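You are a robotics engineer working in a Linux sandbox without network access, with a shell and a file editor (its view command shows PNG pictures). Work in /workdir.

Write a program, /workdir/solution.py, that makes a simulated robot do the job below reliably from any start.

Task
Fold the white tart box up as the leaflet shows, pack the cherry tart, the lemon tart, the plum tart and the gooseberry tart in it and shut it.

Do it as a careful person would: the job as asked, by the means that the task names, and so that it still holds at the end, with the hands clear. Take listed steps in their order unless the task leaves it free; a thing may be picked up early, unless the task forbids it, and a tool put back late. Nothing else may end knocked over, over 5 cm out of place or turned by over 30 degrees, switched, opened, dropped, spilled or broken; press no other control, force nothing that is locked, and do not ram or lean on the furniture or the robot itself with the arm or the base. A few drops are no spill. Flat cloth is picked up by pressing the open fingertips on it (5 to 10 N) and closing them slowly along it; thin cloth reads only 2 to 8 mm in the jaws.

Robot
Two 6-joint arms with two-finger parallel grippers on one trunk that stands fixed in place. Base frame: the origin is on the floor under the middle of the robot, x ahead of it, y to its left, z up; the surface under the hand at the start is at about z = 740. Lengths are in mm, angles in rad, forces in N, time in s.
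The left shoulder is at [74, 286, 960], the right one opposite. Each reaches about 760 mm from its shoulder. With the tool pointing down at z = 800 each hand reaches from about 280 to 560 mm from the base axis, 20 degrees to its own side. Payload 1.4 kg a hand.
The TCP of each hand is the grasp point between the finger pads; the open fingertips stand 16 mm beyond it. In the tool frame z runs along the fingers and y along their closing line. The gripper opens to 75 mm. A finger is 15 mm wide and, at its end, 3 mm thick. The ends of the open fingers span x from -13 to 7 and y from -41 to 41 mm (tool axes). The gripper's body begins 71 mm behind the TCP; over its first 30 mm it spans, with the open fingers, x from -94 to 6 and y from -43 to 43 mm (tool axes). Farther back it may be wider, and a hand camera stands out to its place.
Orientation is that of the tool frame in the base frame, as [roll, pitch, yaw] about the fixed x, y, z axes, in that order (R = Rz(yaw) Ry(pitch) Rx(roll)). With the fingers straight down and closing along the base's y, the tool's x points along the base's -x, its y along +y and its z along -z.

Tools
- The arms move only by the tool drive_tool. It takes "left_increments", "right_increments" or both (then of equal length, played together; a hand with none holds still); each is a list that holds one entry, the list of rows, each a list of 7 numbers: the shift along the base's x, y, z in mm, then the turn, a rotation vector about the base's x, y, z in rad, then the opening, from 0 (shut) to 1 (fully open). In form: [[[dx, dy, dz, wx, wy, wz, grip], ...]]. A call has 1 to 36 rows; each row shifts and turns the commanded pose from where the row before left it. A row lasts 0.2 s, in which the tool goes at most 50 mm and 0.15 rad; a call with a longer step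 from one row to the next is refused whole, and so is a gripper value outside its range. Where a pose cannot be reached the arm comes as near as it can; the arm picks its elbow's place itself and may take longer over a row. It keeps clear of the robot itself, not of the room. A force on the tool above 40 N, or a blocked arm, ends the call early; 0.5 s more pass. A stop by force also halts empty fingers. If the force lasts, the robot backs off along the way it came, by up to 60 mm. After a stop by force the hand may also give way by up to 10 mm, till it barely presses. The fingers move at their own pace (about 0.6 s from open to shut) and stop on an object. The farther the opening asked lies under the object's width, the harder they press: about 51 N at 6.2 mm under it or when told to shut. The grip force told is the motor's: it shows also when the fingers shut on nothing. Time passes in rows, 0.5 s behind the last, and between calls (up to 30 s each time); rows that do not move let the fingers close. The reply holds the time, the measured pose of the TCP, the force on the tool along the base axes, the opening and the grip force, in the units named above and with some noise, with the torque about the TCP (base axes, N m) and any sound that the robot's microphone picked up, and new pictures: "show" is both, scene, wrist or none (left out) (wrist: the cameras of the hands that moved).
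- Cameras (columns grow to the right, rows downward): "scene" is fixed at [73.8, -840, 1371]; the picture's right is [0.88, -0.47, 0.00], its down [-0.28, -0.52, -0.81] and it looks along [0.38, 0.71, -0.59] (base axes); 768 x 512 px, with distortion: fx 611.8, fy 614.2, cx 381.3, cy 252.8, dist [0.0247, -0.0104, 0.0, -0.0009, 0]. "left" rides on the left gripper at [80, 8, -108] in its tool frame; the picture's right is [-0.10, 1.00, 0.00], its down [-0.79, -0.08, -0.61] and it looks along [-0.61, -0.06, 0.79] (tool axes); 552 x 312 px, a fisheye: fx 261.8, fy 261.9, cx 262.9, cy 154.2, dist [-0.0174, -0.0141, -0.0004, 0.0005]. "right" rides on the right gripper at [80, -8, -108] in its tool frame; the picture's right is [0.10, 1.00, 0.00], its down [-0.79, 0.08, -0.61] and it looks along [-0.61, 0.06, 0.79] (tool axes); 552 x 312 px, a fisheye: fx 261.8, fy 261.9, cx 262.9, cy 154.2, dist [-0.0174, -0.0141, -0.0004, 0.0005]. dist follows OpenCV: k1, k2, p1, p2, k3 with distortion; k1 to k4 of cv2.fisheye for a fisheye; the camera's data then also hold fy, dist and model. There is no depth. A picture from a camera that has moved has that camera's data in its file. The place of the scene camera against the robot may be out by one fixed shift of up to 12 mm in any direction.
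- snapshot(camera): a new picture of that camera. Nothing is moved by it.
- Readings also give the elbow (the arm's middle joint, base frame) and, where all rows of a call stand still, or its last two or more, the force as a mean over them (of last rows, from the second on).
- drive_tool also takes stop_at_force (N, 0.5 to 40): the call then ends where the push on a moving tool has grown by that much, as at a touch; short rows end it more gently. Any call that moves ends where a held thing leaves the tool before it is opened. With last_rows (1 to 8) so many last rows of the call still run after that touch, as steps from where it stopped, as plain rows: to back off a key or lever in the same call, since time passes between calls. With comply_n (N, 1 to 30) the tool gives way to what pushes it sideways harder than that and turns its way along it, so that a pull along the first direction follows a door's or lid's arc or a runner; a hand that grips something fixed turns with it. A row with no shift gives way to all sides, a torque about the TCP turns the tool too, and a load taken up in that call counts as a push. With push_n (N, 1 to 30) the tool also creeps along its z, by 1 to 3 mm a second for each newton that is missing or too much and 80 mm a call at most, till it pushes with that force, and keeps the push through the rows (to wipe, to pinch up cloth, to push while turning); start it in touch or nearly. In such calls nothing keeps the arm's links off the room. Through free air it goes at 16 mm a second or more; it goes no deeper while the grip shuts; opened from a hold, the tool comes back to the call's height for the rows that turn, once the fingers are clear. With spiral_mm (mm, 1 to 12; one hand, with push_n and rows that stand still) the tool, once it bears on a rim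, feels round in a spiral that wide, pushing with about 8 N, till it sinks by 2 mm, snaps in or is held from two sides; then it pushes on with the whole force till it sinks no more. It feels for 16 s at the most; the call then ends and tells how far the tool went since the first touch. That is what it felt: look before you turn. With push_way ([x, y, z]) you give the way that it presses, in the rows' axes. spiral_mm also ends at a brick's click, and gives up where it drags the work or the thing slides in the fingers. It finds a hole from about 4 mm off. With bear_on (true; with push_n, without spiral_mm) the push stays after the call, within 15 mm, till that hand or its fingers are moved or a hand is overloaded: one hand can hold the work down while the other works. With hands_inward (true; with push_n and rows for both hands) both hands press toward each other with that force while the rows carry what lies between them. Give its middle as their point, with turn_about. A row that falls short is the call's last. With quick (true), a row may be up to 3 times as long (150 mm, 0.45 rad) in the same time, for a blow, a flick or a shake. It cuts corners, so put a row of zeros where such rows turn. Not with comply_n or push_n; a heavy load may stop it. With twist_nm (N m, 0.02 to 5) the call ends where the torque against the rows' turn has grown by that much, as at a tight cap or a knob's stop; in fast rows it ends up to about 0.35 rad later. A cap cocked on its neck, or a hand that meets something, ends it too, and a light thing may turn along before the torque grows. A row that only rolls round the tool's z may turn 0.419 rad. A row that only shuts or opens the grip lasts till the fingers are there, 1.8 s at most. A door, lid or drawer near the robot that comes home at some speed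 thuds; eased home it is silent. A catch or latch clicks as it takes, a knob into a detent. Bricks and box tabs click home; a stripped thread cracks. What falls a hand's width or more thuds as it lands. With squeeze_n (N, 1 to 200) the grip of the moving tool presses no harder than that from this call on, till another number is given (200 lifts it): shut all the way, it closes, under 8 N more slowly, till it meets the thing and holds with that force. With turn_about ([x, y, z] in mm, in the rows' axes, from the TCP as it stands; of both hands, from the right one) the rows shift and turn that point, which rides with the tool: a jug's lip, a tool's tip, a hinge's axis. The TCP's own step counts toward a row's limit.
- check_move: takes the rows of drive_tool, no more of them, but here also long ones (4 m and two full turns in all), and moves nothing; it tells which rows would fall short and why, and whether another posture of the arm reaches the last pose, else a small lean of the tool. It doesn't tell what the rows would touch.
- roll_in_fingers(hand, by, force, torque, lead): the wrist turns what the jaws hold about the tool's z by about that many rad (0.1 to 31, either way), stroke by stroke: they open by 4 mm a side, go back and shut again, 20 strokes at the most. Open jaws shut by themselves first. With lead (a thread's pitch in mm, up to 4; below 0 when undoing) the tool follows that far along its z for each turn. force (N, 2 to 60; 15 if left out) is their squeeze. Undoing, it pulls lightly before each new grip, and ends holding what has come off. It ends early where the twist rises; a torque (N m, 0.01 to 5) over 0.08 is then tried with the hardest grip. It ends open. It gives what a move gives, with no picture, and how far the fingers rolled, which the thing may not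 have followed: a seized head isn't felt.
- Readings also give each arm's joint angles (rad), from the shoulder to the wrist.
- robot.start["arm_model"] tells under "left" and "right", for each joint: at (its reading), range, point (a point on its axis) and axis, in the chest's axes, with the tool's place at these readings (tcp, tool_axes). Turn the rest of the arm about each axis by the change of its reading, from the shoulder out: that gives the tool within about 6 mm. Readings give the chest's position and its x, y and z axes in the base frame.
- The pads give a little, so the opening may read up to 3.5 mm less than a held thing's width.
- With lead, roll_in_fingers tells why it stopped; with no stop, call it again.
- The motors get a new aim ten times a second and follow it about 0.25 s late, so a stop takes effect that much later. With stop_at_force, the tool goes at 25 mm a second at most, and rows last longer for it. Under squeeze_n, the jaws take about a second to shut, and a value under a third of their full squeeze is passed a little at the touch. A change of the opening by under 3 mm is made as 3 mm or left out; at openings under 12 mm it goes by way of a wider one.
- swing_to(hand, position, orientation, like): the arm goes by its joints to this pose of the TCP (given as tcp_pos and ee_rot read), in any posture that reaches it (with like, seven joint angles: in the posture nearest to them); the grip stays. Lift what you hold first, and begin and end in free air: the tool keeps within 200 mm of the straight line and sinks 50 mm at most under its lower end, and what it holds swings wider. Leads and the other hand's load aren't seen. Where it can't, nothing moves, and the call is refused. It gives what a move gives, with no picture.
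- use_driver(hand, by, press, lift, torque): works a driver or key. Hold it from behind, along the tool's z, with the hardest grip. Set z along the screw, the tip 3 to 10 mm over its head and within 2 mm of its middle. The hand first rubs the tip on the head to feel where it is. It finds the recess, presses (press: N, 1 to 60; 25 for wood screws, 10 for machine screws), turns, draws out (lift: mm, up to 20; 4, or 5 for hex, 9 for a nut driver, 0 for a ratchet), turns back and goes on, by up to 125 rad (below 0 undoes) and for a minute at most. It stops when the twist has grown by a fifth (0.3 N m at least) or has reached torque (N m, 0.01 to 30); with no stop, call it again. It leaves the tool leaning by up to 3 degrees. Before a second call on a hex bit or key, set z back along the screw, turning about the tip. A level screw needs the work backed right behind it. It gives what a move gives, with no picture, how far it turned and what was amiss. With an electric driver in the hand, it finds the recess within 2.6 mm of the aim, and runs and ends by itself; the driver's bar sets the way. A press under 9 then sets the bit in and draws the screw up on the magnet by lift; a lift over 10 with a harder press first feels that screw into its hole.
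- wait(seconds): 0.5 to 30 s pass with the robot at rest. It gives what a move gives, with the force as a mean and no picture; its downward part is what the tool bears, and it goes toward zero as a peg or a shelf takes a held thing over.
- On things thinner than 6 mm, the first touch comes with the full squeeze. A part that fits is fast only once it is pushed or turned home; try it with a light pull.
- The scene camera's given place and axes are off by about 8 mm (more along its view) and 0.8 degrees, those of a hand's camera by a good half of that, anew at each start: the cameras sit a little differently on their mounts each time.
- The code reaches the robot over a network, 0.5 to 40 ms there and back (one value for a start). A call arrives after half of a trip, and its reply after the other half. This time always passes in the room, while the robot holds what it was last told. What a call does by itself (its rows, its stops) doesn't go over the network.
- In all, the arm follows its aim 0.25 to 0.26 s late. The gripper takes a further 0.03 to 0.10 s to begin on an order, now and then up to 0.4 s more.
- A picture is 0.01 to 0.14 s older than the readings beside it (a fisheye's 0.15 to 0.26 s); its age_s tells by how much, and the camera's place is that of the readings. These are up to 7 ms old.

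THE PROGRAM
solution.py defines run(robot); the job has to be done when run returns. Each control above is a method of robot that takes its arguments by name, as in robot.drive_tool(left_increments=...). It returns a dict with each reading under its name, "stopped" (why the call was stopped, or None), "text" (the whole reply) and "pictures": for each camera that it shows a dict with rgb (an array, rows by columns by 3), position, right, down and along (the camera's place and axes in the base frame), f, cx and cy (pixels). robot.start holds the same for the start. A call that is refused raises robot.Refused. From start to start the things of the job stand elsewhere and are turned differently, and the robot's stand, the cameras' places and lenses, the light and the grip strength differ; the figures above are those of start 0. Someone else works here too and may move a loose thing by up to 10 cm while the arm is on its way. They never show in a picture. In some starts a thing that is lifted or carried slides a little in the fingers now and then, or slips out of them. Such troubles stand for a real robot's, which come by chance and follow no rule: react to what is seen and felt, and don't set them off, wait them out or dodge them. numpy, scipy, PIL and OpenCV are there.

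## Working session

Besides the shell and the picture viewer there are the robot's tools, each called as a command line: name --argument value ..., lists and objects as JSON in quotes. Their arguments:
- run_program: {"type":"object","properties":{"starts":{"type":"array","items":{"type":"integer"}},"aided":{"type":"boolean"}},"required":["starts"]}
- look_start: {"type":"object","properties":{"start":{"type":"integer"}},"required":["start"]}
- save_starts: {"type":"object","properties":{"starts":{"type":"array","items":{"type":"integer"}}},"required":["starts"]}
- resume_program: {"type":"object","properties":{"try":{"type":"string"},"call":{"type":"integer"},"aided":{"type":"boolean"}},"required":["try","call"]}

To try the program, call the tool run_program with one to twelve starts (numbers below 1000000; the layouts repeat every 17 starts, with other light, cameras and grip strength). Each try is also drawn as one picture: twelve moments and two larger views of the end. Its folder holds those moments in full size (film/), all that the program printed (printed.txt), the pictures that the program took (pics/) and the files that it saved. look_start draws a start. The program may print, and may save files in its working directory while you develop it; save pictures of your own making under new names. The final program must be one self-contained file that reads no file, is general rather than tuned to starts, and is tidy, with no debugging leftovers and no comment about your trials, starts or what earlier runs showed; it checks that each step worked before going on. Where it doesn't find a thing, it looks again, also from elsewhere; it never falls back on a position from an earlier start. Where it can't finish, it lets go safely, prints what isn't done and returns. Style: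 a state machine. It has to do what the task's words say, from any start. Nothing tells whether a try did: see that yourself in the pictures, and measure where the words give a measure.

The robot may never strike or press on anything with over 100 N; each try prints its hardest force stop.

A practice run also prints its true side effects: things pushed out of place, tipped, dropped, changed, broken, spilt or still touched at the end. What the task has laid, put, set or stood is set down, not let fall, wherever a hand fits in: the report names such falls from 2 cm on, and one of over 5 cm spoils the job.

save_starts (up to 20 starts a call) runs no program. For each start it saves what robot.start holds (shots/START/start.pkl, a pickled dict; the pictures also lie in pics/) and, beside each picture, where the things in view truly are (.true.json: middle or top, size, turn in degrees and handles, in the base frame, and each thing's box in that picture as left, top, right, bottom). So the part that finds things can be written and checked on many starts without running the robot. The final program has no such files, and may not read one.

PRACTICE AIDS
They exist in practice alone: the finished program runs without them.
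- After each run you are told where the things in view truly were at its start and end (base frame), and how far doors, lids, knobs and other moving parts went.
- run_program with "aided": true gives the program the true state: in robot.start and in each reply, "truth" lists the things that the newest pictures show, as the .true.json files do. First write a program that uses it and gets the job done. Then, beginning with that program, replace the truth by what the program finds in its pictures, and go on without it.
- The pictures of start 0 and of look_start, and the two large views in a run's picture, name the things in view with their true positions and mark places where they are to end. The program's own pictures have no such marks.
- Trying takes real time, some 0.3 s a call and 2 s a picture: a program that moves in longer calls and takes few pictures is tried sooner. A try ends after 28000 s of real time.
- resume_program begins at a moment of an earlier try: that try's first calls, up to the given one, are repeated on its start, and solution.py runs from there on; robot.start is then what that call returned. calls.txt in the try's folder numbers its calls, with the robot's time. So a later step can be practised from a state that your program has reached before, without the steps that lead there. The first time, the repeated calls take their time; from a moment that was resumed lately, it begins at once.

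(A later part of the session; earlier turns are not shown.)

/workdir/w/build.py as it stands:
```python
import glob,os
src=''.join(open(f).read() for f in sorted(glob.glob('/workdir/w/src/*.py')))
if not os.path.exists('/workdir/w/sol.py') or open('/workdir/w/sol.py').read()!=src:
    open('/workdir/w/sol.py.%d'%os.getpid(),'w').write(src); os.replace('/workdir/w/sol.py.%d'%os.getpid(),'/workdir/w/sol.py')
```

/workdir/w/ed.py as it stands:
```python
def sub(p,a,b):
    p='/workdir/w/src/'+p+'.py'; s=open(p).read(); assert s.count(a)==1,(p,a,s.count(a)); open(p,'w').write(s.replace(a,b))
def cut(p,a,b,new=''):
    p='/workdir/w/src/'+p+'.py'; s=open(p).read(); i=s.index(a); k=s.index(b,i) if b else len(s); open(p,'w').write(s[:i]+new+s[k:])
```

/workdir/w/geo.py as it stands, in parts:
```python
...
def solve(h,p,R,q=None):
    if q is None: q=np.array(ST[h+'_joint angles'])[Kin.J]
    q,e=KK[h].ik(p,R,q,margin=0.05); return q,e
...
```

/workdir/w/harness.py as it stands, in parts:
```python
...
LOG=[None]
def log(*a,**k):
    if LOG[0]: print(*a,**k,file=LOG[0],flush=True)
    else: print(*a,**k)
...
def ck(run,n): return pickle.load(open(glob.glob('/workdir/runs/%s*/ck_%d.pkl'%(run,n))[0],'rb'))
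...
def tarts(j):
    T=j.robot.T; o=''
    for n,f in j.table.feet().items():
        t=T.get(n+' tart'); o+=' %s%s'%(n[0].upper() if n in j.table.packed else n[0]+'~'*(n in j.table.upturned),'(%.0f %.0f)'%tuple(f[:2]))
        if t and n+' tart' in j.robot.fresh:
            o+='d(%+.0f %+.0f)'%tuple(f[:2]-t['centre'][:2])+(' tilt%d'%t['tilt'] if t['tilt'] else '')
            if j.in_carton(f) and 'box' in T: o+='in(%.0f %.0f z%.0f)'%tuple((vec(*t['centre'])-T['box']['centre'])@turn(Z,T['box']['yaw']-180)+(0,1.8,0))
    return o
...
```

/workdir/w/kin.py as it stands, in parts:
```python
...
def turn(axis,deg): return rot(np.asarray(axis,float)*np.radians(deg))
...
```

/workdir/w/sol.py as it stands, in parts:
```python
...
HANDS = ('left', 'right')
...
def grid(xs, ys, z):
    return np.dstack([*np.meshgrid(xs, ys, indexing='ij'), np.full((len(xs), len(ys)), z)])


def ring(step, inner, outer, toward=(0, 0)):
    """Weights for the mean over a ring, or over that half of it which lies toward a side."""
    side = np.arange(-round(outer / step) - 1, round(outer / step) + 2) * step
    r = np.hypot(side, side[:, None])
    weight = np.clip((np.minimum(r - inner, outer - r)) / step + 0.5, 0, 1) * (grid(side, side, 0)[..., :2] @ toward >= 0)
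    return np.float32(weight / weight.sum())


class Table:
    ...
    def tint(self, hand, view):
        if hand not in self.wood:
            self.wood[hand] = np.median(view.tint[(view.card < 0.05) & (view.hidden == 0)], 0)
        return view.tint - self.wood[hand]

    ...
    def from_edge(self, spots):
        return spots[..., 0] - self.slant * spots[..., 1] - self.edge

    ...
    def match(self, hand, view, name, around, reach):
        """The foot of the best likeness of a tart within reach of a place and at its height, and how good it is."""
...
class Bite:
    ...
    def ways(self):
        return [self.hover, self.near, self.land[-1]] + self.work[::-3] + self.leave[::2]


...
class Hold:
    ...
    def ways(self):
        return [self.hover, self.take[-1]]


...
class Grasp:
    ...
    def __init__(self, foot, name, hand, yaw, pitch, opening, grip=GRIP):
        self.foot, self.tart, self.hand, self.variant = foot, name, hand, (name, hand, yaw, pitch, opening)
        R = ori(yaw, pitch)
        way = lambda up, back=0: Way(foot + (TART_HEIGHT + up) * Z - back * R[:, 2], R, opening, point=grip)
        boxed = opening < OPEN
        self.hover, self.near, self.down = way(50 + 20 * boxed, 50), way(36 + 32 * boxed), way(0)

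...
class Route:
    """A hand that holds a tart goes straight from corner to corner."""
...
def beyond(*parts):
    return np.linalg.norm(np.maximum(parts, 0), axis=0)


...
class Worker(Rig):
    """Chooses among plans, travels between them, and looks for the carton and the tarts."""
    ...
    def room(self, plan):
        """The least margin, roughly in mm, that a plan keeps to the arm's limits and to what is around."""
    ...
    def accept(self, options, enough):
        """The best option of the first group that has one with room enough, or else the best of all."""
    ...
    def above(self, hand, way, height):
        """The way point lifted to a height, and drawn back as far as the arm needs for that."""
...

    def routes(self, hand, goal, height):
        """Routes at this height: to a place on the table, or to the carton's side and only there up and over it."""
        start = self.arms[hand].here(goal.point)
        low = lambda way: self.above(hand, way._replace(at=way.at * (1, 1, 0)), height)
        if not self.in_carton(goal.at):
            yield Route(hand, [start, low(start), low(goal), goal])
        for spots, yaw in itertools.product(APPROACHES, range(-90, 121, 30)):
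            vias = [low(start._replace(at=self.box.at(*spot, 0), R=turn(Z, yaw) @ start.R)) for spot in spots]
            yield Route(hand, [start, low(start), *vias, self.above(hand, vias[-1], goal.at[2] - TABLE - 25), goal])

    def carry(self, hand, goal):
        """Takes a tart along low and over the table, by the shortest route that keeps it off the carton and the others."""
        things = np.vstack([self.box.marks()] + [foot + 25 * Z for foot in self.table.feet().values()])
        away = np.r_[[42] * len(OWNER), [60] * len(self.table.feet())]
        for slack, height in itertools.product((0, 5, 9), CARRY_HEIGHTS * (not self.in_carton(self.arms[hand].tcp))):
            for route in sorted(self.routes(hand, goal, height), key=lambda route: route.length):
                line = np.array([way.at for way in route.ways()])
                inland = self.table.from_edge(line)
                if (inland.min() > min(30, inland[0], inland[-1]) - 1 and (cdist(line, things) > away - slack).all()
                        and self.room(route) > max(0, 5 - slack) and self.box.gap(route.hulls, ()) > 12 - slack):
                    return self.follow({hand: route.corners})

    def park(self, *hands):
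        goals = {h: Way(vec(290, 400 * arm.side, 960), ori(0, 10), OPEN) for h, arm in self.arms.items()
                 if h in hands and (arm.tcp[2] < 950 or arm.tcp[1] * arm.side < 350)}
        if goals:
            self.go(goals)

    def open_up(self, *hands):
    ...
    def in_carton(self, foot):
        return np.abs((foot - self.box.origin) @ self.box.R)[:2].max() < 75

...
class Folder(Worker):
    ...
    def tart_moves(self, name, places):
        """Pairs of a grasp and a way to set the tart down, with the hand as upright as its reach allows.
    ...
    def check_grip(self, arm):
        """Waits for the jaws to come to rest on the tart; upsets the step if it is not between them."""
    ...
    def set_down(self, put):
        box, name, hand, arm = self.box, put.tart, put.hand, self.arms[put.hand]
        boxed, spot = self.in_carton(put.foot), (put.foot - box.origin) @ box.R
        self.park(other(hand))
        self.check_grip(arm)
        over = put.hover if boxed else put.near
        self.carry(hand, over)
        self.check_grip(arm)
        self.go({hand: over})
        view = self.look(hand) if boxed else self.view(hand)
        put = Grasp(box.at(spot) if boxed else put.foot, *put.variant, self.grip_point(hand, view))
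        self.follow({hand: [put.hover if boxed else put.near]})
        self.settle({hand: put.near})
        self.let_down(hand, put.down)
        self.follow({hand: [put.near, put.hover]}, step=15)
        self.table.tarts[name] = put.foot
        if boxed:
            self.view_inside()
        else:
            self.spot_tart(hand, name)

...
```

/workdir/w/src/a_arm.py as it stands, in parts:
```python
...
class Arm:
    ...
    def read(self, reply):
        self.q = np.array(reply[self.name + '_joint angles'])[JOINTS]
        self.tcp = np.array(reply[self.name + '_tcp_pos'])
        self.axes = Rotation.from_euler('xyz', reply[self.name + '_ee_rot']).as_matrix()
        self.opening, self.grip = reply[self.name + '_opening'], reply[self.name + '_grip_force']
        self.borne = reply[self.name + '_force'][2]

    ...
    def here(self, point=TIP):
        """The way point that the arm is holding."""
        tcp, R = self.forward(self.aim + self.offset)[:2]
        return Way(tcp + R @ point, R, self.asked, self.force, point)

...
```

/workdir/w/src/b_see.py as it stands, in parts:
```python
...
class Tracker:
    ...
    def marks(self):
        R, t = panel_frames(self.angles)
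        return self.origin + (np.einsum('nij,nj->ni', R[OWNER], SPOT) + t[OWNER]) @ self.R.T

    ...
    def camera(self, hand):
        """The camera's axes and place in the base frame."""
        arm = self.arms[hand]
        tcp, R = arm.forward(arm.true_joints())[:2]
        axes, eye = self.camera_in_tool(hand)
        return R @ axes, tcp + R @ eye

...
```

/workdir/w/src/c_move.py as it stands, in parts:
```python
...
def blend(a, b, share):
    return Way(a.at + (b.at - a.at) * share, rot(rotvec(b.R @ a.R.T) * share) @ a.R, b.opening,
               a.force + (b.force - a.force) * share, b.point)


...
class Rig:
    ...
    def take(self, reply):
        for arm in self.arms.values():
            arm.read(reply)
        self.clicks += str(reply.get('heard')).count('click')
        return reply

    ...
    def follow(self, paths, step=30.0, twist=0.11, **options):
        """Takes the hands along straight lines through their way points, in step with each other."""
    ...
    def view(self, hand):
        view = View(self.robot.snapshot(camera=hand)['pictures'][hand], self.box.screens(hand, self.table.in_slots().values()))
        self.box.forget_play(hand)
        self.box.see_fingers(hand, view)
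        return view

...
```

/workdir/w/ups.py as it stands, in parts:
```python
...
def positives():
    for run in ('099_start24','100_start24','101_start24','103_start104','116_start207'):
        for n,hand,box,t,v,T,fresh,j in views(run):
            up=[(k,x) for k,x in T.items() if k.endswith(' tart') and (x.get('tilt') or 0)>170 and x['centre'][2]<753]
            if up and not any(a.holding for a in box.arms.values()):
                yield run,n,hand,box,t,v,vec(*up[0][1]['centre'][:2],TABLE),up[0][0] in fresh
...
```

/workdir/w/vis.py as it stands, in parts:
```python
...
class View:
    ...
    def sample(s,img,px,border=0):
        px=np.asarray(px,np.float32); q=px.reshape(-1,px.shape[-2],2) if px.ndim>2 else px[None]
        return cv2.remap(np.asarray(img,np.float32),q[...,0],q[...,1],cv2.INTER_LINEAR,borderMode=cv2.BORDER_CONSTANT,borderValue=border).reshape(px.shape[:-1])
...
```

View /workdir/w/m.png

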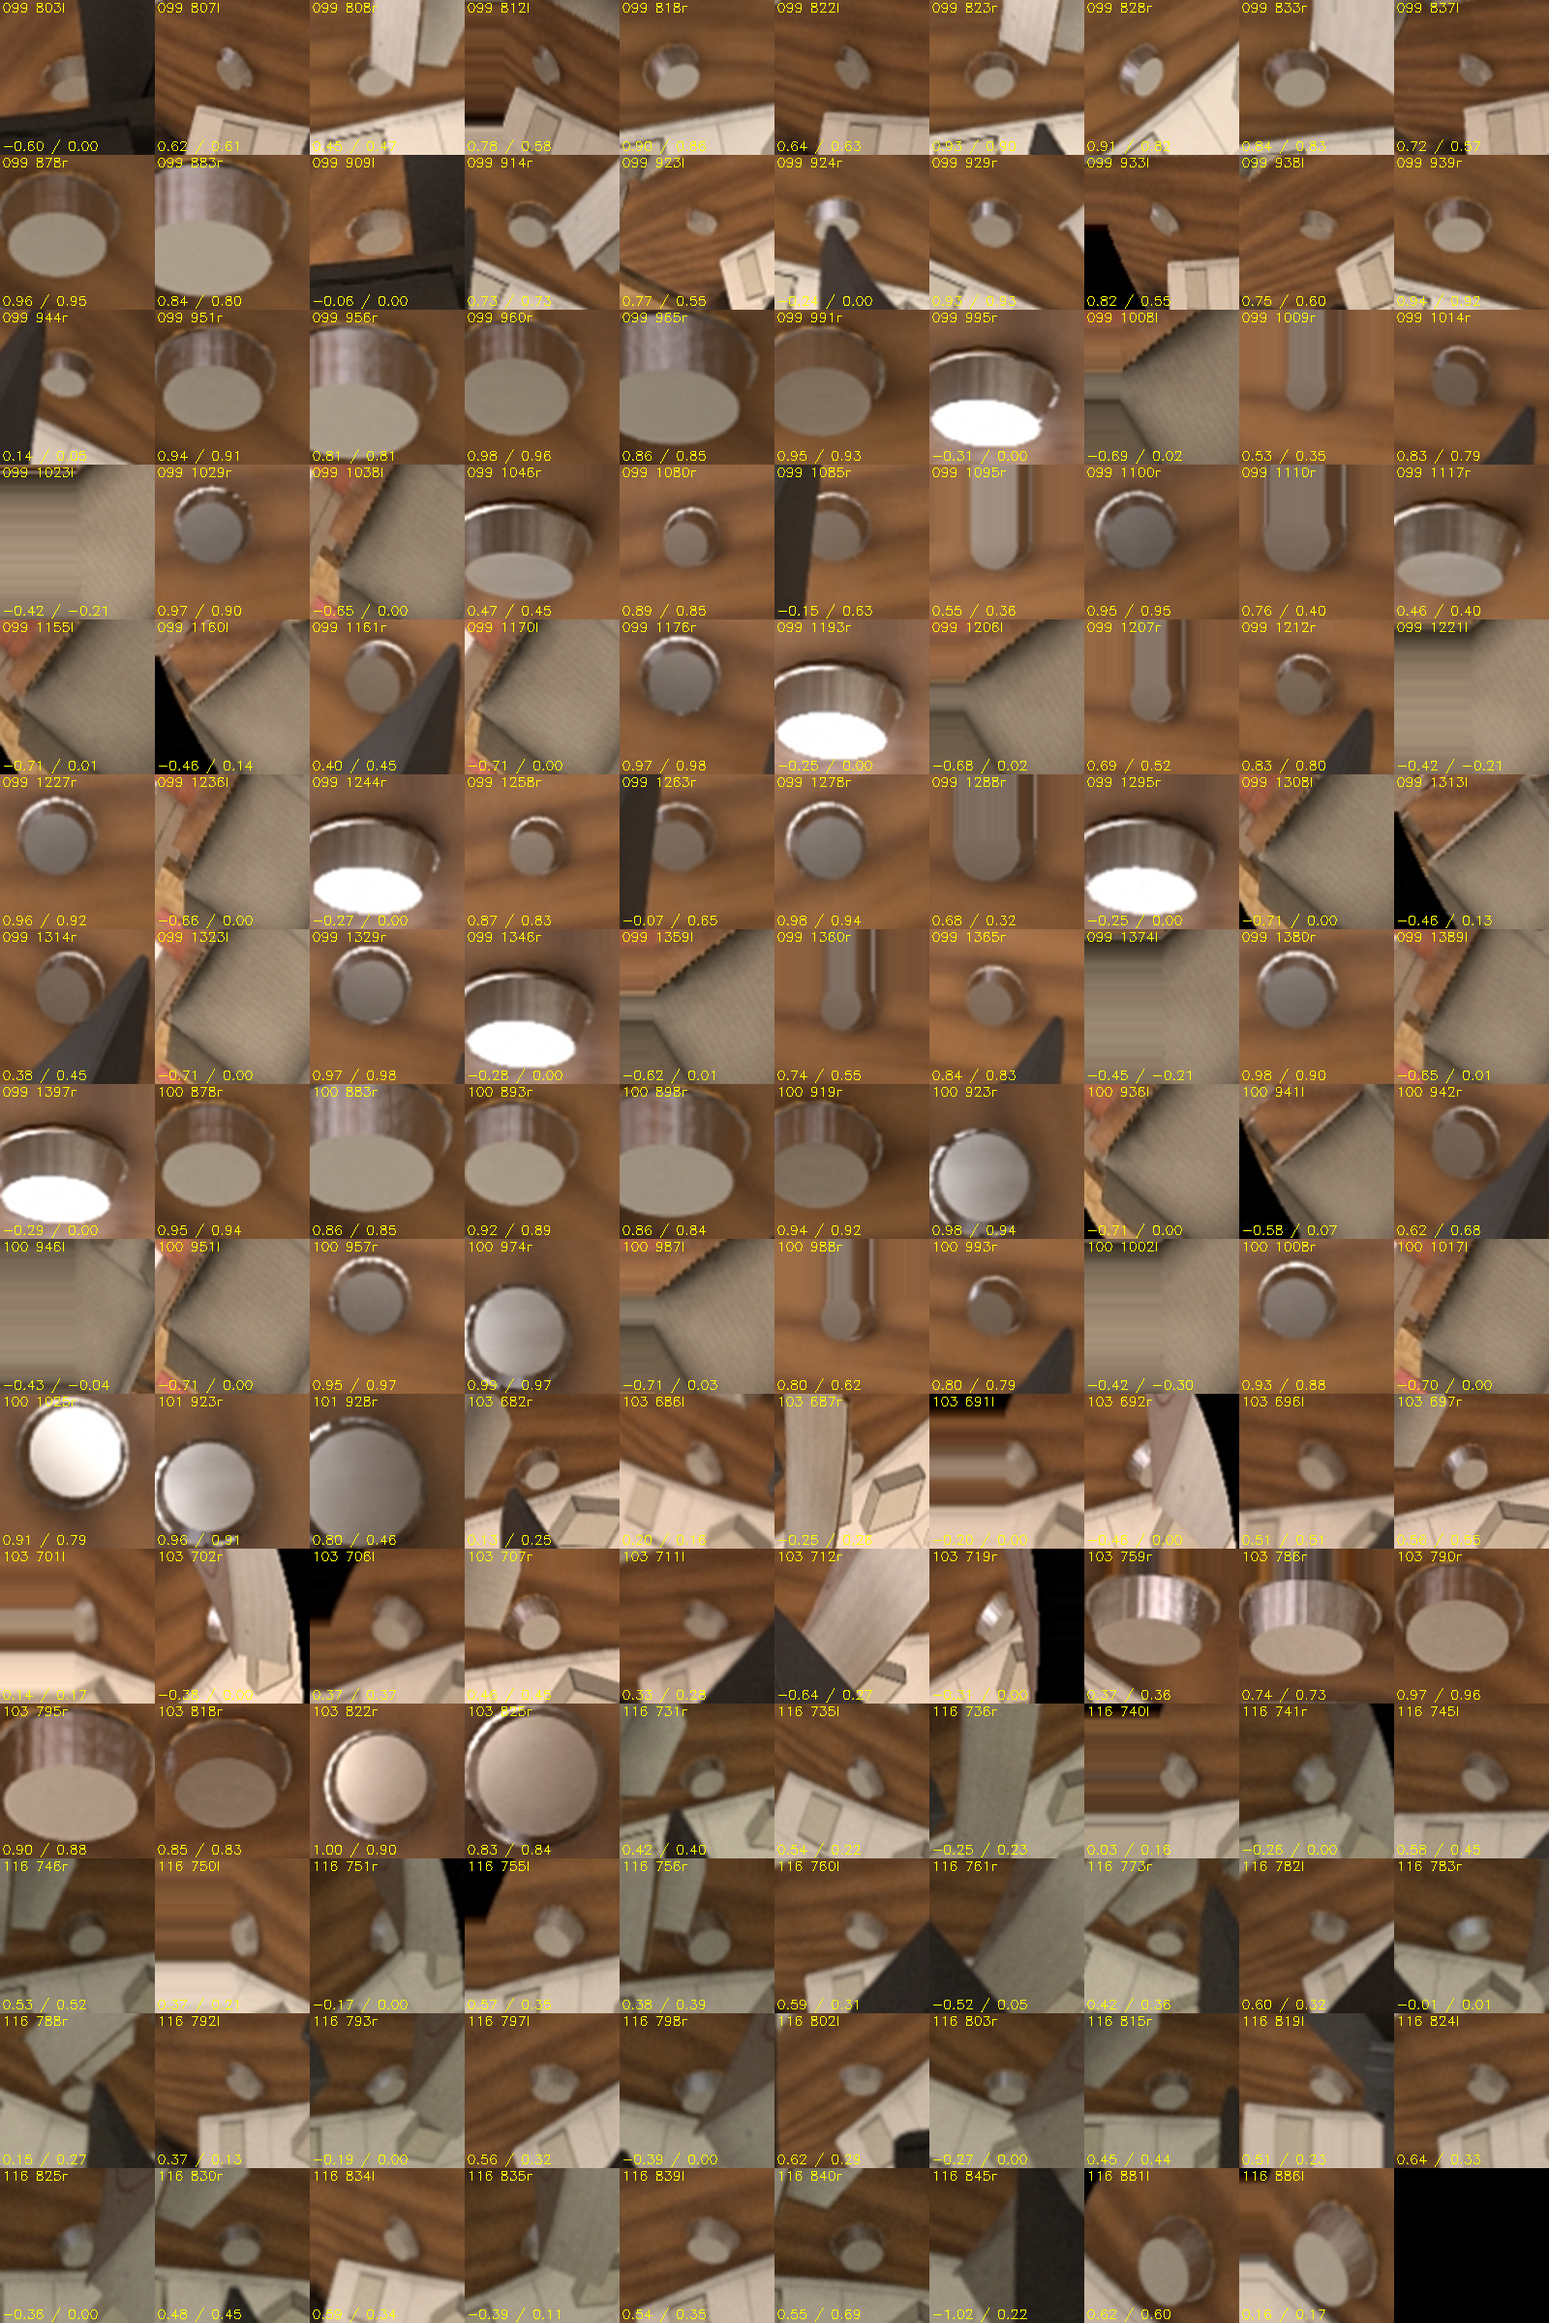

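```bash
cd /workdir/w; rm ups_pos.pkl; export OMP_NUM_THREADS=1 OPENBLAS_NUM_THREADS=1; cat > x52.py <<'E'
# routes of the carries, planned from saved states
from harness import *
import re,io,contextlib
LOG[0]=io.StringIO()
class R: n=0; T={}; fresh=set()
stat=[]
for d in sorted(sum((glob.glob('/workdir/runs/%s*'%p) for p in sys.argv[2:]),[])):
    run=d.split('/')[-1]
    for n in [int(x) for x in re.findall(r'#(\d+) t\d+ pack the tarts',open(d+'/log.txt').read())]:
        j=ck(run,n); j.robot=R; j.table.__dict__.setdefault('slant',0); tarts=j.table.tarts
        if not tarts or j.table.upturned: continue
        reach=lambda foot: min(np.linalg.norm(foot-arm.root) for arm in j.arms.values())
        name=max(tarts,key=lambda k:reach(tarts[k])); t0=time.time()
        try: take,put=j.accept(j.tart_moves(name,j.slots),14)
        except Upset: print(run,n,'no plan'); continue
        if not j.in_carton(put.foot): continue
        h=take.hand; a=j.arms[h]; w=take.down._replace(at=take.down.at+25*Z); a.aim=a.solve(w)[0]-a.offset; a.q=a.aim.copy(); a.tcp=w.at; a.holding=name; del tarts[name]
        got=[]; j.follow=lambda p,**k: got.append(p[h])
        Worker.carry.__closure__[1].cell_contents(j,h,put if 'put' in sol.Worker.routes.__code__.co_varnames else put.hover) if 0 else ORIG(j,h,put) if 0 else None
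        f=[c.cell_contents for c in Worker.carry.__closure__ if getattr(c.cell_contents,'__name__','')=='carry'][0]
        f(j,h,put if 'put' in sol.Worker.routes.__code__.co_varnames else put.hover)
        if not got: print(run,n,h,'NO ROUTE'); stat.append((h,0,0,0,0,1)); continue
        r=Route(h,got[0]); up=take.down.R.T@Z; W=r.ways()
        P=np.array([(w.at-j.box.origin)@j.box.R for w in W]); tilt=np.array([np.degrees(np.arccos(np.clip((w.R@up)[2],-1,1))) for w in W])
        out=np.abs(P[:,:2]).max(1)>60; high=out&(P[:,2]>60)
        stat.append((h,high.sum(),P[out,2].max(),tilt[high].max(),P[:,0].max(),0))
        if sys.argv[1]=='v': print(run[-3:],n,h[0],'pitch',take.variant[3],*['(%.0f %.0f %.0f t%.0f)'%(*(w.at-j.box.origin)@j.box.R,np.degrees(np.arccos(np.clip((w.R@up)[2],-1,1)))) for w in got[0][2:]],'high',high.sum(),'room %.0f %.1fs'%(j.room(r),time.time()-t0))
for h in HANDS:
    S=np.array([s[1:] for s in stat if s[0]==h]); print(h,len(S),'mean high rows, top, tilt, u',S[S[:,4]==0].mean(0)[:4],'max',S.max(0),'no route',S[:,4].sum())
E
python x52.py v 112_start108 112_start116 112_start129 112_start123 115 2>&1 | cut -c1-200
```

```text
108 585 l pitch 5 (-0 150 48 t0) (-0 150 118 t0) (-37 28 143 t0) high 10 room 35 2.4s
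108 617 r pitch 5 (175 -250 48 t0) (167 -25 48 t8) (167 -25 118 t12) (36 -41 143 t0) high 10 room 3 6.4s
108 629 r pitch 5 (150 -250 48 t0) (150 -90 48 t0) (141 -95 118 t0) (36 -41 143 t0) high 10 room 3 7.2s
108 667 r pitch 5 (175 -250 85 t0) (166 -94 85 t4) (157 -99 118 t4) (-36 -41 143 t0) high 39 room 3 11.1s
108 702 l pitch 5 (-0 150 49 t0) (-0 150 118 t0) (36 29 143 t0) high 10 room 40 2.4s
116 592 r pitch 30 (225 -250 48 t0) (216 -93 48 t0) (206 -96 111 t0) (15 -20 136 t0) high 13 room 8 1.5s
116 633 l pitch 5 (90 150 48 t0) (90 150 118 t0) (-37 28 143 t0) high 11 room 25 3.5s
116 668 l pitch 5 (90 150 49 t0) (90 150 118 t0) (36 29 143 t0) high 10 room 40 2.9s
116 703 r pitch 5 (175 -250 49 t0) (166 -93 49 t4) (166 -93 118 t8) (-36 -41 143 t0) high 12 room 11 1.5s
123 698 l pitch 18 (-0 150 48 t0) (-0 150 116 t0) (20 18 141 t0) high 9 room 23 2.6s
123 740 l pitch 5 (90 150 48 t0) (90 150 118 t0) (36 29 143 t0) high 10 room 40 2.5s
123 774 l pitch 5 (-0 150 48 t0) (-0 150 118 t0) (-37 28 143 t0) high 10 room 40 2.7s
123 806 r pitch 5 (165 -251 85 t0) (157 -29 85 t12) (148 -34 118 t12) (-36 -41 143 t0) high 42 room 8 3.7s
123 848 r pitch 5 (175 -250 48 t0) (156 -97 48 t4) (156 -97 118 t8) (36 -41 143 t0) high 11 room 6 1.1s
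129 648 r pitch 30 (175 -250 48 t0) (166 -93 48 t12) (156 -97 111 t12) (15 -20 136 t0) high 11 room 11 1.5s
129 682 l pitch 18 (90 150 48 t0) (90 150 116 t0) (22 15 141 t0) high 10 room 23 2.6s
129 686 l pitch 5 (90 150 48 t0) (90 150 118 t0) (-37 28 143 t0) high 11 room 36 2.0s
129 720 r pitch 5 (165 -251 48 t0) (166 -93 48 t8) (156 -97 118 t8) (-36 -41 143 t0) high 12 room 7 1.6s
129 760 l pitch 5 (-0 150 48 t0) (-0 150 118 t0) (36 29 143 t0) high 10 room 40 2.3s
129 769 l pitch 5 (-0 150 48 t0) (-0 150 118 t0) (36 29 143 t0) high 10 room 40 2.4s
207 627 r pitch 5 (175 -250 48 t0) (175 -90 48 t0) (175 -90 118 t4) (-37 28 143 t0) high 12 room 12 1.6s
207 664 l pitch 5 (90 150 48 t0) (90 150 118 t0) (37 28 143 t0) high 11 room 25 2.6s
207 699 r pitch 5 (200 -250 48 t0) (191 -95 48 t4) (191 -95 118 t8) (-36 -41 143 t0) high 12 room 9 1.5s
207 739 l pitch 18 (-0 150 48 t0) (-0 150 116 t0) (22 -27 141 t0) high 10 room 40 1.5s
left 13 mean high rows, top, tilt, u [ 10.2 133.8   0.  107.7] max [ 11.  135.7   0.  214.6   0. ] no route 0.0
right 11 mean high rows, top, tilt, u [ 16.7 132.5   6.9 181.9] max [ 42.  136.6  12.  245.    0. ] no route 0.0
```

```bash
cd /workdir/w; export OMP_NUM_THREADS=1 OPENBLAS_NUM_THREADS=1; python x52.py q 111 112 115 > o_old.txt 2>&1; cat o_old.txt; python - <<'E'
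from ed import *
cut('e_job',"    def routes(self","    def park(",'''    def routes(self, hand, goal, height):
        """Routes at this height: to a place on the table, or to the carton's side and only there up and over it."""
        start = self.arms[hand].here(goal.point)
        low = lambda way: self.above(hand, way._replace(at=way.at * (1, 1, 0)), height)
        if not self.in_carton(goal.at):
            yield Route(hand, [start, low(start), low(goal), goal])
        for spots, yaw in itertools.product(APPROACHES, range(-90, 121, 30)):
            vias = [low(start._replace(at=self.box.at(*spot, 0), R=turn(Z, yaw) @ start.R)) for spot in spots]
            for share in (0, 0.3):
                top = self.above(hand, blend(vias[-1], goal, share), min(goal.at[2] - TABLE, 118))
                yield Route(hand, [start, low(start), *vias, top, goal])

    def carry(self, hand, goals):
        """Takes a tart to the last of these goals, by the lowest and shortest route that keeps it off everything."""
        feet = list(self.table.feet().values())
        things = np.vstack([self.box.marks()] + [foot + TART_HEIGHT * Z for foot in feet])
        width, half = TART_RADIUS * np.repeat((1, 2), (len(OWNER), len(feet))), TART_HEIGHT / 2
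        heights = CARRY_HEIGHTS * (not self.in_carton(self.arms[hand].tcp))
        for slack, height, goal in itertools.product((0, 5, 9), heights, goals):
            for route in sorted(self.routes(hand, goal, height), key=lambda route: route.length):
                line = np.array([way.at for way in route.ways()])
                inland = self.table.from_edge(line)
                away = beyond(cdist(line[:, :2], things[:, :2]) - width, np.abs(line[:, 2:] - half - things[:, 2]) - half)
                if (inland.min() > min(30, inland[0], inland[-1]) - 1 and away.min() > 14 - slack
                        and self.room(route) > max(0, 5 - slack) and self.box.gap(route.hulls, ()) > 12 - slack):
                    return self.follow({hand: route.corners + goals[-1:]})

''')
sub('f_steps','''        over = put.hover if boxed else put.near
        self.carry(hand, over)
        self.check_grip(arm)
        self.go({hand: over})
''','''        goals = [put.near] + [put.hover] * boxed
        self.carry(hand, goals)
        self.check_grip(arm)
        self.go({hand: goals[-1]})
''')
E
sed -i "s/^        Worker.carry.__closure__\[1\].*$//; s/f(j,h,put if 'put' in sol.Worker.routes.__code__.co_varnames else put.hover)/f(j,h,[put.near,put.hover])/" x52.py; python x52.py v 112_start108 112_start116 112_start129 112_start123 115 2>&1 | cut -c1-200
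```

```text
112_start127 660 left NO ROUTE
left 53 mean high rows, top, tilt, u [ 10.4 132.3   0.   90. ] max [ 19.  136.2   0.  268.6   1. ] no route 1.0
right 49 mean high rows, top, tilt, u [ 15.4 132.3   8.7 179.2] max [ 42.  137.3  24.  303.8   0. ] no route 0.0
108 585 l pitch 5 (-0 150 48 t0) (-0 150 91 t0) (-33 26 91 t0) (-37 28 143 t0) high 9 room 31 2.6s
108 617 r pitch 5 (175 -250 48 t0) (167 -25 48 t8) (126 -29 91 t6) (33 -38 91 t0) (36 -41 143 t0) high 7 room 3 19.2s
108 629 r pitch 5 (150 -250 48 t0) (150 -90 48 t0) (115 -74 91 t0) (33 -38 91 t0) (36 -41 143 t0) high 7 room 3 19.1s
108 667 r pitch 5 (175 -250 85 t0) (167 -25 85 t12) (167 -25 91 t12) (-33 -38 91 t0) (-36 -41 143 t0) high 40 room 3 28.7s
108 702 l pitch 5 (-0 150 49 t0) (-0 150 91 t0) (33 26 91 t0) (36 29 143 t0) high 9 room 31 3.0s
116 592 r pitch 30 (225 -250 48 t0) (216 -93 48 t0) (161 -77 91 t0) (33 -38 91 t0) (15 -20 136 t0) high 9 room 8 1.6s
116 633 l pitch 5 (90 150 48 t0) (90 150 91 t0) (-33 26 91 t0) (-37 28 143 t0) high 10 room 25 3.3s
116 668 l pitch 5 (90 150 49 t0) (90 150 91 t0) (33 26 91 t0) (36 29 143 t0) high 9 room 30 3.2s
116 703 r pitch 5 (175 -250 49 t0) (175 -20 49 t12) (113 -25 91 t9) (-33 -38 91 t0) (-36 -41 143 t0) high 6 room 14 2.1s
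123 698 l pitch 18 (90 150 48 t0) (90 150 91 t0) (33 26 91 t0) (20 18 141 t0) high 9 room 23 3.1s
123 740 l pitch 5 (90 150 48 t0) (90 150 91 t0) (33 26 91 t0) (36 29 143 t0) high 9 room 30 3.1s
123 774 l pitch 5 (-0 150 48 t0) (-0 150 91 t0) (-33 26 91 t0) (-37 28 143 t0) high 9 room 31 2.9s
123 806 r pitch 5 (165 -251 85 t0) (157 -29 85 t12) (100 -32 91 t8) (-33 -38 91 t0) (-36 -41 143 t0) high 41 room 8 6.9s
123 848 r pitch 5 (175 -250 48 t0) (156 -97 48 t4) (119 -79 91 t3) (33 -38 91 t0) (36 -41 143 t0) high 8 room 6 1.8s
129 648 r pitch 30 (190 -251 48 t4) (191 -93 48 t16) (143 -77 91 t11) (33 -38 91 t0) (15 -20 136 t0) high 8 room 6 2.0s
129 682 l pitch 18 (90 150 48 t0) (90 150 91 t0) (33 26 91 t0) (22 15 141 t0) high 9 room 23 2.9s
129 686 l pitch 5 (90 150 48 t0) (90 150 91 t0) (-33 26 91 t0) (-37 28 143 t0) high 10 room 31 1.8s
129 720 r pitch 5 (165 -251 48 t0) (175 -20 48 t16) (113 -25 91 t11) (-33 -38 91 t0) (-36 -41 143 t0) high 6 room 6 2.0s
129 760 l pitch 5 (-0 150 48 t0) (-0 150 91 t0) (33 26 91 t0) (36 29 143 t0) high 9 room 31 2.9s
129 769 l pitch 5 (-0 150 48 t0) (-0 150 91 t0) (33 26 91 t0) (36 29 143 t0) high 9 room 31 2.5s
207 627 r pitch 5 (175 -250 48 t0) (175 -90 48 t0) (113 -55 91 t0) (-33 26 91 t0) (-37 28 143 t0) high 8 room 12 1.6s
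207 664 l pitch 5 (90 150 48 t0) (90 150 91 t0) (33 26 91 t0) (37 28 143 t0) high 10 room 25 3.8s
207 699 r pitch 5 (175 -250 48 t0) (167 -26 48 t8) (107 -29 91 t6) (-33 -38 91 t0) (-36 -41 143 t0) high 6 room 7 2.3s
207 739 l pitch 18 (-0 150 48 t0) (-0 150 91 t0) (33 -38 91 t0) (22 -27 141 t0) high 8 room 32 1.3s
left 13 mean high rows, top, tilt, u [  9.2  91.    0.  108.5] max [ 10.   91.    0.  214.6   0. ] no route 0.0
right 11 mean high rows, top, tilt, u [ 13.3  91.    7.2 180.5] max [ 41.   91.   13.7 245.    0. ] no route 0.0
```

```bash
cd /workdir/w; export OMP_NUM_THREADS=1 OPENBLAS_NUM_THREADS=1; python - <<'E'
from ed import *
sub('d_plan',"way(36 + 32 * boxed)","way(36 + 37 * boxed)")
E
cat > x53.py <<'E'
from ups import *
def newmatch(self,hand,view,around,reach,W=1.5,U=0.6):
    step = 1.5 if reach < 200 else 2.5
    side = np.arange(-reach - 30, reach + 31, step)
    feet = grid(around[0] + side, around[1] + side, around[2])
    pixels = self.pixels(hand, view, feet+TART_HEIGHT*Z)
    mean = lambda image, *shape: cv2.filter2D(view.sample(image, pixels), -1, ring(step, *shape), borderType=cv2.BORDER_CONSTANT)
    grey = np.clip(-self.tint(hand, view).sum(2) / self.wood[hand].sum() / 0.3 - 1, 0, 1)
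    foil = grey * np.clip((view.light - 0.3) / 0.15, 0, 1)
    clutter=np.where(view.hidden>0,U,grey)
    ray=feet+TART_HEIGHT*Z-self.box.camera(hand)[1]; lean=ray*(1,1,0)*TART_HEIGHT/-ray[...,2:]
    band=[]
    for k,a in enumerate(range(0,360,15)):
        out=turn(Z,a)@X; gap=(4,9)[k%2]
        band.append(view.sample(clutter,self.pixels(hand,view,feet+gap*out+np.where(lean@out[:,None]>5.5,lean+21*out,TART_RADIUS*out)),U))
    score=mean(foil,-9,20)-W*np.mean(band,0)
    return feet,score
if __name__=='__main__':
  if sys.argv[1]=='p':
    last=None
    for run,n,hand,box,t,v,at,fr in positives():
        if run[:3]=='099' and n>1100 or run[:3]=='100' and n>960: continue
        at=at+vec(0,12*(run[:3]=='116'),0)
        px=t.pixels(hand,v,at+vec(0,0,12))
        if not (0<px[0]<552 and 0<px[1]<312) or v.hidden[int(px[1]),int(px[0])]: continue
        f,s=t.match(hand,v,None,at,5); F,S=newmatch(t,hand,v,at+vec(-40,-30,0),220)
        d=np.linalg.norm(F-at,axis=2); i=np.unravel_index(np.argmax(np.where(d<30,S,-9)),S.shape)
        F2,S2=newmatch(t,hand,v,at,5); i2=np.unravel_index(S2.argmax(),S2.shape)
        if max(s,S[i])>0.2: print('%s %d%s %.2f>%.2f (%.0f %.0f) F%.2f'%(run[:3],n,hand[0],s,S[i],*(F2[i2]-f)[:2],S[d>45].max()),end=' | ')
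E
python x53.py p | fold -w 230
```

```text
099 803l -0.70>0.48 (0 -4) F0.21 | 099 807l 0.88>0.91 (0 0) F0.40 | 099 808r 0.48>0.51 (-2 -4) F0.40 | 099 812l 0.63>0.85 (-3 2) F0.63 | 099 818r 0.66>0.96 (-2 -3) F0.48 | 099 822l 0.86>0.89 (0 0) F0.44 | 099 823r 0.77>0.92 (2 -2)
 F0.40 | 099 828r 0.67>0.95 (-2 -4) F0.44 | 099 833r 0.64>0.86 (2 -2) F0.38 | 099 837l 0.85>0.88 (-2 2) F0.54 | 099 878r 0.90>0.98 (2 0) F0.44 | 099 883r 0.54>0.86 (3 0) F0.42 | 099 909l -0.02>0.69 (3 -3) F0.21 | 099 914r 0.55>0.7
7 (0 -2) F0.39 | 099 923l 0.41>0.66 (-3 3) F0.75 | 099 924r -0.57>0.58 (-2 -2) F0.56 | 099 929r 0.82>0.97 (-2 -2) F0.43 | 099 933l 0.33>0.58 (-9 3) F0.82 | 099 938l 0.83>0.85 (0 2) F0.60 | 099 939r 0.93>0.96 (0 0) F0.44 | 099 944r
 0.37>0.67 (-2 -2) F0.52 | 099 951r 0.92>0.95 (0 0) F0.44 | 099 956r 0.17>0.83 (15 2) F0.40 | 099 960r 0.89>0.81 (6 3) F0.42 | 099 965r 0.80>0.89 (4 3) F0.40 | 099 991r 0.53>0.94 (0 -3) F0.39 | 099 995r -0.16>0.31 (-14 -9) F0.29 |
 099 1009r 0.41>0.46 (-2 -2) F0.36 | 099 1014r 0.49>0.85 (-2 -4) F0.33 | 099 1029r 0.57>0.99 (-2 -2) F0.37 | 099 1046r 0.03>0.72 (-2 -22) F0.34 | 099 1080r 0.74>0.95 (-2 -2) F0.33 | 099 1085r 0.12>0.58 (-2 0) F0.37 | 099 1095r 0.2
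0>0.35 (-2 -3) F0.47 | 099 1100r 0.77>0.99 (-2 -2) F0.26 | 100 878r 0.86>0.99 (2 0) F0.44 | 100 883r 0.93>0.91 (3 2) F0.40 | 100 893r 0.80>0.97 (2 0) F0.42 | 100 898r 0.76>0.89 (3 2) F0.41 | 100 919r 0.49>0.97 (0 -2) F0.41 | 100 9
23r 0.97>0.98 (-3 -2) F0.48 | 100 942r 0.28>0.91 (-2 -4) F0.49 | 100 957r 0.84>0.99 (-3 -3) F0.30 | 101 923r 0.96>0.96 (-3 -2) F0.47 | 101 928r 0.80>0.83 (0 -3) F0.68 | 103 682r 0.37>0.92 (-2 -2) F0.39 | 103 686l 0.51>0.85 (-2 2) 
F0.46 | 103 691l -0.06>0.70 (-4 -2) F0.50 | 103 692r -0.44>0.30 (-2 -3) F0.43 | 103 696l 0.72>0.95 (-2 0) F0.47 | 103 697r 0.73>0.97 (0 0) F0.38 | 103 701l -0.16>0.69 (-4 -8) F0.50 | 103 706l 0.79>0.95 (0 0) F0.38 | 103 707r 0.79>
0.69 (0 3) F0.40 | 103 711l 0.75>0.91 (-2 2) F0.44 | 103 719r -0.42>0.47 (-8 -3) F0.55 | 103 759r 0.84>0.71 (2 3) F0.19 | 103 786r 0.57>0.72 (4 0) F0.39 | 103 790r 0.97>0.86 (2 2) F0.43 | 103 795r 0.90>0.90 (2 0) F0.34 | 103 818r 
0.85>0.83 (0 0) F0.31 | 103 822r 1.00>1.00 (0 -2) F0.38 | 103 825r 0.86>0.92 (6 -3) F0.29 | 116 731r 0.58>0.90 (-2 2) F0.43 | 116 735l 0.57>0.89 (-2 2) F0.52 | 116 740l 0.07>0.83 (-4 0) F0.55 | 116 741r -0.00>0.53 (-2 -3) F0.43 | 
116 745l 0.82>0.96 (-2 0) F0.31 | 116 746r 0.69>0.95 (-2 2) F0.43 | 116 750l 0.24>0.91 (0 0) F0.55 | 116 751r -0.22>0.52 (6 3) F0.43 | 116 755l 0.87>0.95 (0 0) F0.37 | 116 756r 0.47>0.65 (0 2) F0.44 | 116 760l 0.83>0.93 (-2 0) F0.
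47 | 116 773r 0.72>0.72 (0 0) F0.43 | 116 782l 0.70>0.90 (-2 2) F0.55 | 116 783r 0.18>0.65 (-2 0) F0.36 | 116 787l -0.20>0.64 (-2 0) F0.36 | 116 792l 0.29>0.66 (0 8) F0.48 | 116 793r -0.38>0.58 (-2 15) F0.30 | 116 797l 0.84>0.93 (
0 0) F0.44 | 116 798r -0.15>0.43 (-3 -10) F0.43 | 116 802l 0.78>0.92 (-2 0) F0.53 | 116 803r -0.22>0.50 (2 -3) F0.31 | 116 815r 0.67>0.91 (-2 2) F0.33 | 116 819l 0.57>0.83 (0 0) F0.23 | 116 824l 0.77>0.92 (-2 2) F0.54 | 116 825r -
0.28>0.45 (-6 -16) F0.37 | 116 830r 0.67>0.95 (-2 3) F0.42 | 116 834l 0.52>0.91 (0 2) F0.55 | 116 835r -0.41>0.29 (3 -2) F0.26 | 116 839l 0.85>0.94 (0 0) F0.37 | 116 840r 0.68>0.97 (2 2) F0.42 | 116 881l 0.84>0.98 (0 0) F0.32 | 11
6 886l 0.47>0.68 (0 0) F0.37 | 
```

```bash
cd /workdir; ls; ls w | head -150; wc -l w/src/*.py; cat w/x53.py
```

```text
pics
runs
shots
solution.py
start0
w
__pycache__
base.py
blank.png
build.py
cm.py
coll.pkl
d1.txt
d2.txt
dev.py
devrun.py
dr.py
dry.py
dry2.py
e1.py
e2.py
ed.py
f0.txt
f1.txt
f2.py
feas.py
feas2.py
fitc.py
fitc2.out
fitc2.py
fitc3.py
fm.py
fr.py
fw.py
fw2.py
fw3.py
geo.py
harness.py
harness_old.py
hist.py
kin.py
leaf.png
lg.py
m.png
m1.png
m2.png
mont.py
o1.txt
o2.txt
o_old.txt
ops.py
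ops2.py
ov.py
p1.py
p2.py
p3.py
pnp.pkl
pr.py
q1.pkl
q1.py
q2.py
r207.py
sol.py
src
src_old1
src_old2
src_old3
src_old4
src_old5
src_old6
src_old7
src_old8
src_old9
t1.py
t10.py
t11.py
t12.py
t13.py
t14.py
t15.py
t16.py
t17.py
t18.py
t2.py
t20.py
t21.py
t22.py
t23.py
t3.py
t4.py
t5.py
t6.py
t7.py
t8.py
t9.py
top.py
tr.py
ts.py
ts2.py
ups.py
vis.py
x1.py
x10.py
x11.py
x12.py
x13.py
x14.py
x14_092.pkl
x14_093.pkl
x15.py
x16.py
x17.py
x2.py
x20.py
x21.py
x22.py
x23.py
x24.py
x25.py
x26.py
x27.py
x28.py
x29.py
x3.py
x30.py
x31.py
x32.py
x33.py
x34.py
x35.pkl
x35.py
x36.py
x37.py
x38.py
x38_103.pkl
x38_111.pkl
x39.py
x4.py
x40.py
x41.py
x42.py
x43.py
x44.py
x5.py
x50.py
x51.py
x52.py
x53.py
x6.py
x7.py
x8.py
x9.py
   229 w/src/a_arm.py
   498 w/src/b_see.py
   124 w/src/b_table.py
   121 w/src/c_move.py
   507 w/src/d_plan.py
   268 w/src/e_job.py
   603 w/src/f_steps.py
  2350 total
from ups import *
def newmatch(self,hand,view,around,reach,W=1.5,U=0.6):
    step = 1.5 if reach < 200 else 2.5
    side = np.arange(-reach - 30, reach + 31, step)
    feet = grid(around[0] + side, around[1] + side, around[2])
    pixels = self.pixels(hand, view, feet+TART_HEIGHT*Z)
    mean = lambda image, *shape: cv2.filter2D(view.sample(image, pixels), -1, ring(step, *shape), borderType=cv2.BORDER_CONSTANT)
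    grey = np.clip(-self.tint(hand, view).sum(2) / self.wood[hand].sum() / 0.3 - 1, 0, 1)
    foil = grey * np.clip((view.light - 0.3) / 0.15, 0, 1)
    clutter=np.where(view.hidden>0,U,grey)
    ray=feet+TART_HEIGHT*Z-self.box.camera(hand)[1]; lean=ray*(1,1,0)*TART_HEIGHT/-ray[...,2:]
    band=[]
    for k,a in enumerate(range(0,360,15)):
        out=turn(Z,a)@X; gap=(4,9)[k%2]
        band.append(view.sample(clutter,self.pixels(hand,view,feet+gap*out+np.where(lean@out[:,None]>5.5,lean+21*out,TART_RADIUS*out)),U))
    score=mean(foil,-9,20)-W*np.mean(band,0)
    return feet,score
if __name__=='__main__':
  if sys.argv[1]=='p':
    last=None
    for run,n,hand,box,t,v,at,fr in positives():
        if run[:3]=='099' and n>1100 or run[:3]=='100' and n>960: continue
        at=at+vec(0,12*(run[:3]=='116'),0)
        px=t.pixels(hand,v,at+vec(0,0,12))
        if not (0<px[0]<552 and 0<px[1]<312) or v.hidden[int(px[1]),int(px[0])]: continue
        f,s=t.match(hand,v,None,at,5); F,S=newmatch(t,hand,v,at+vec(-40,-30,0),220)
        d=np.linalg.norm(F-at,axis=2); i=np.unravel_index(np.argmax(np.where(d<30,S,-9)),S.shape)
        F2,S2=newmatch(t,hand,v,at,5); i2=np.unravel_index(S2.argmax(),S2.shape)
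        if max(s,S[i])>0.2: print('%s %d%s %.2f>%.2f (%.0f %.0f) F%.2f'%(run[:3],n,hand[0],s,S[i],*(F2[i2]-f)[:2],S[d>45].max()),end=' | ')
```

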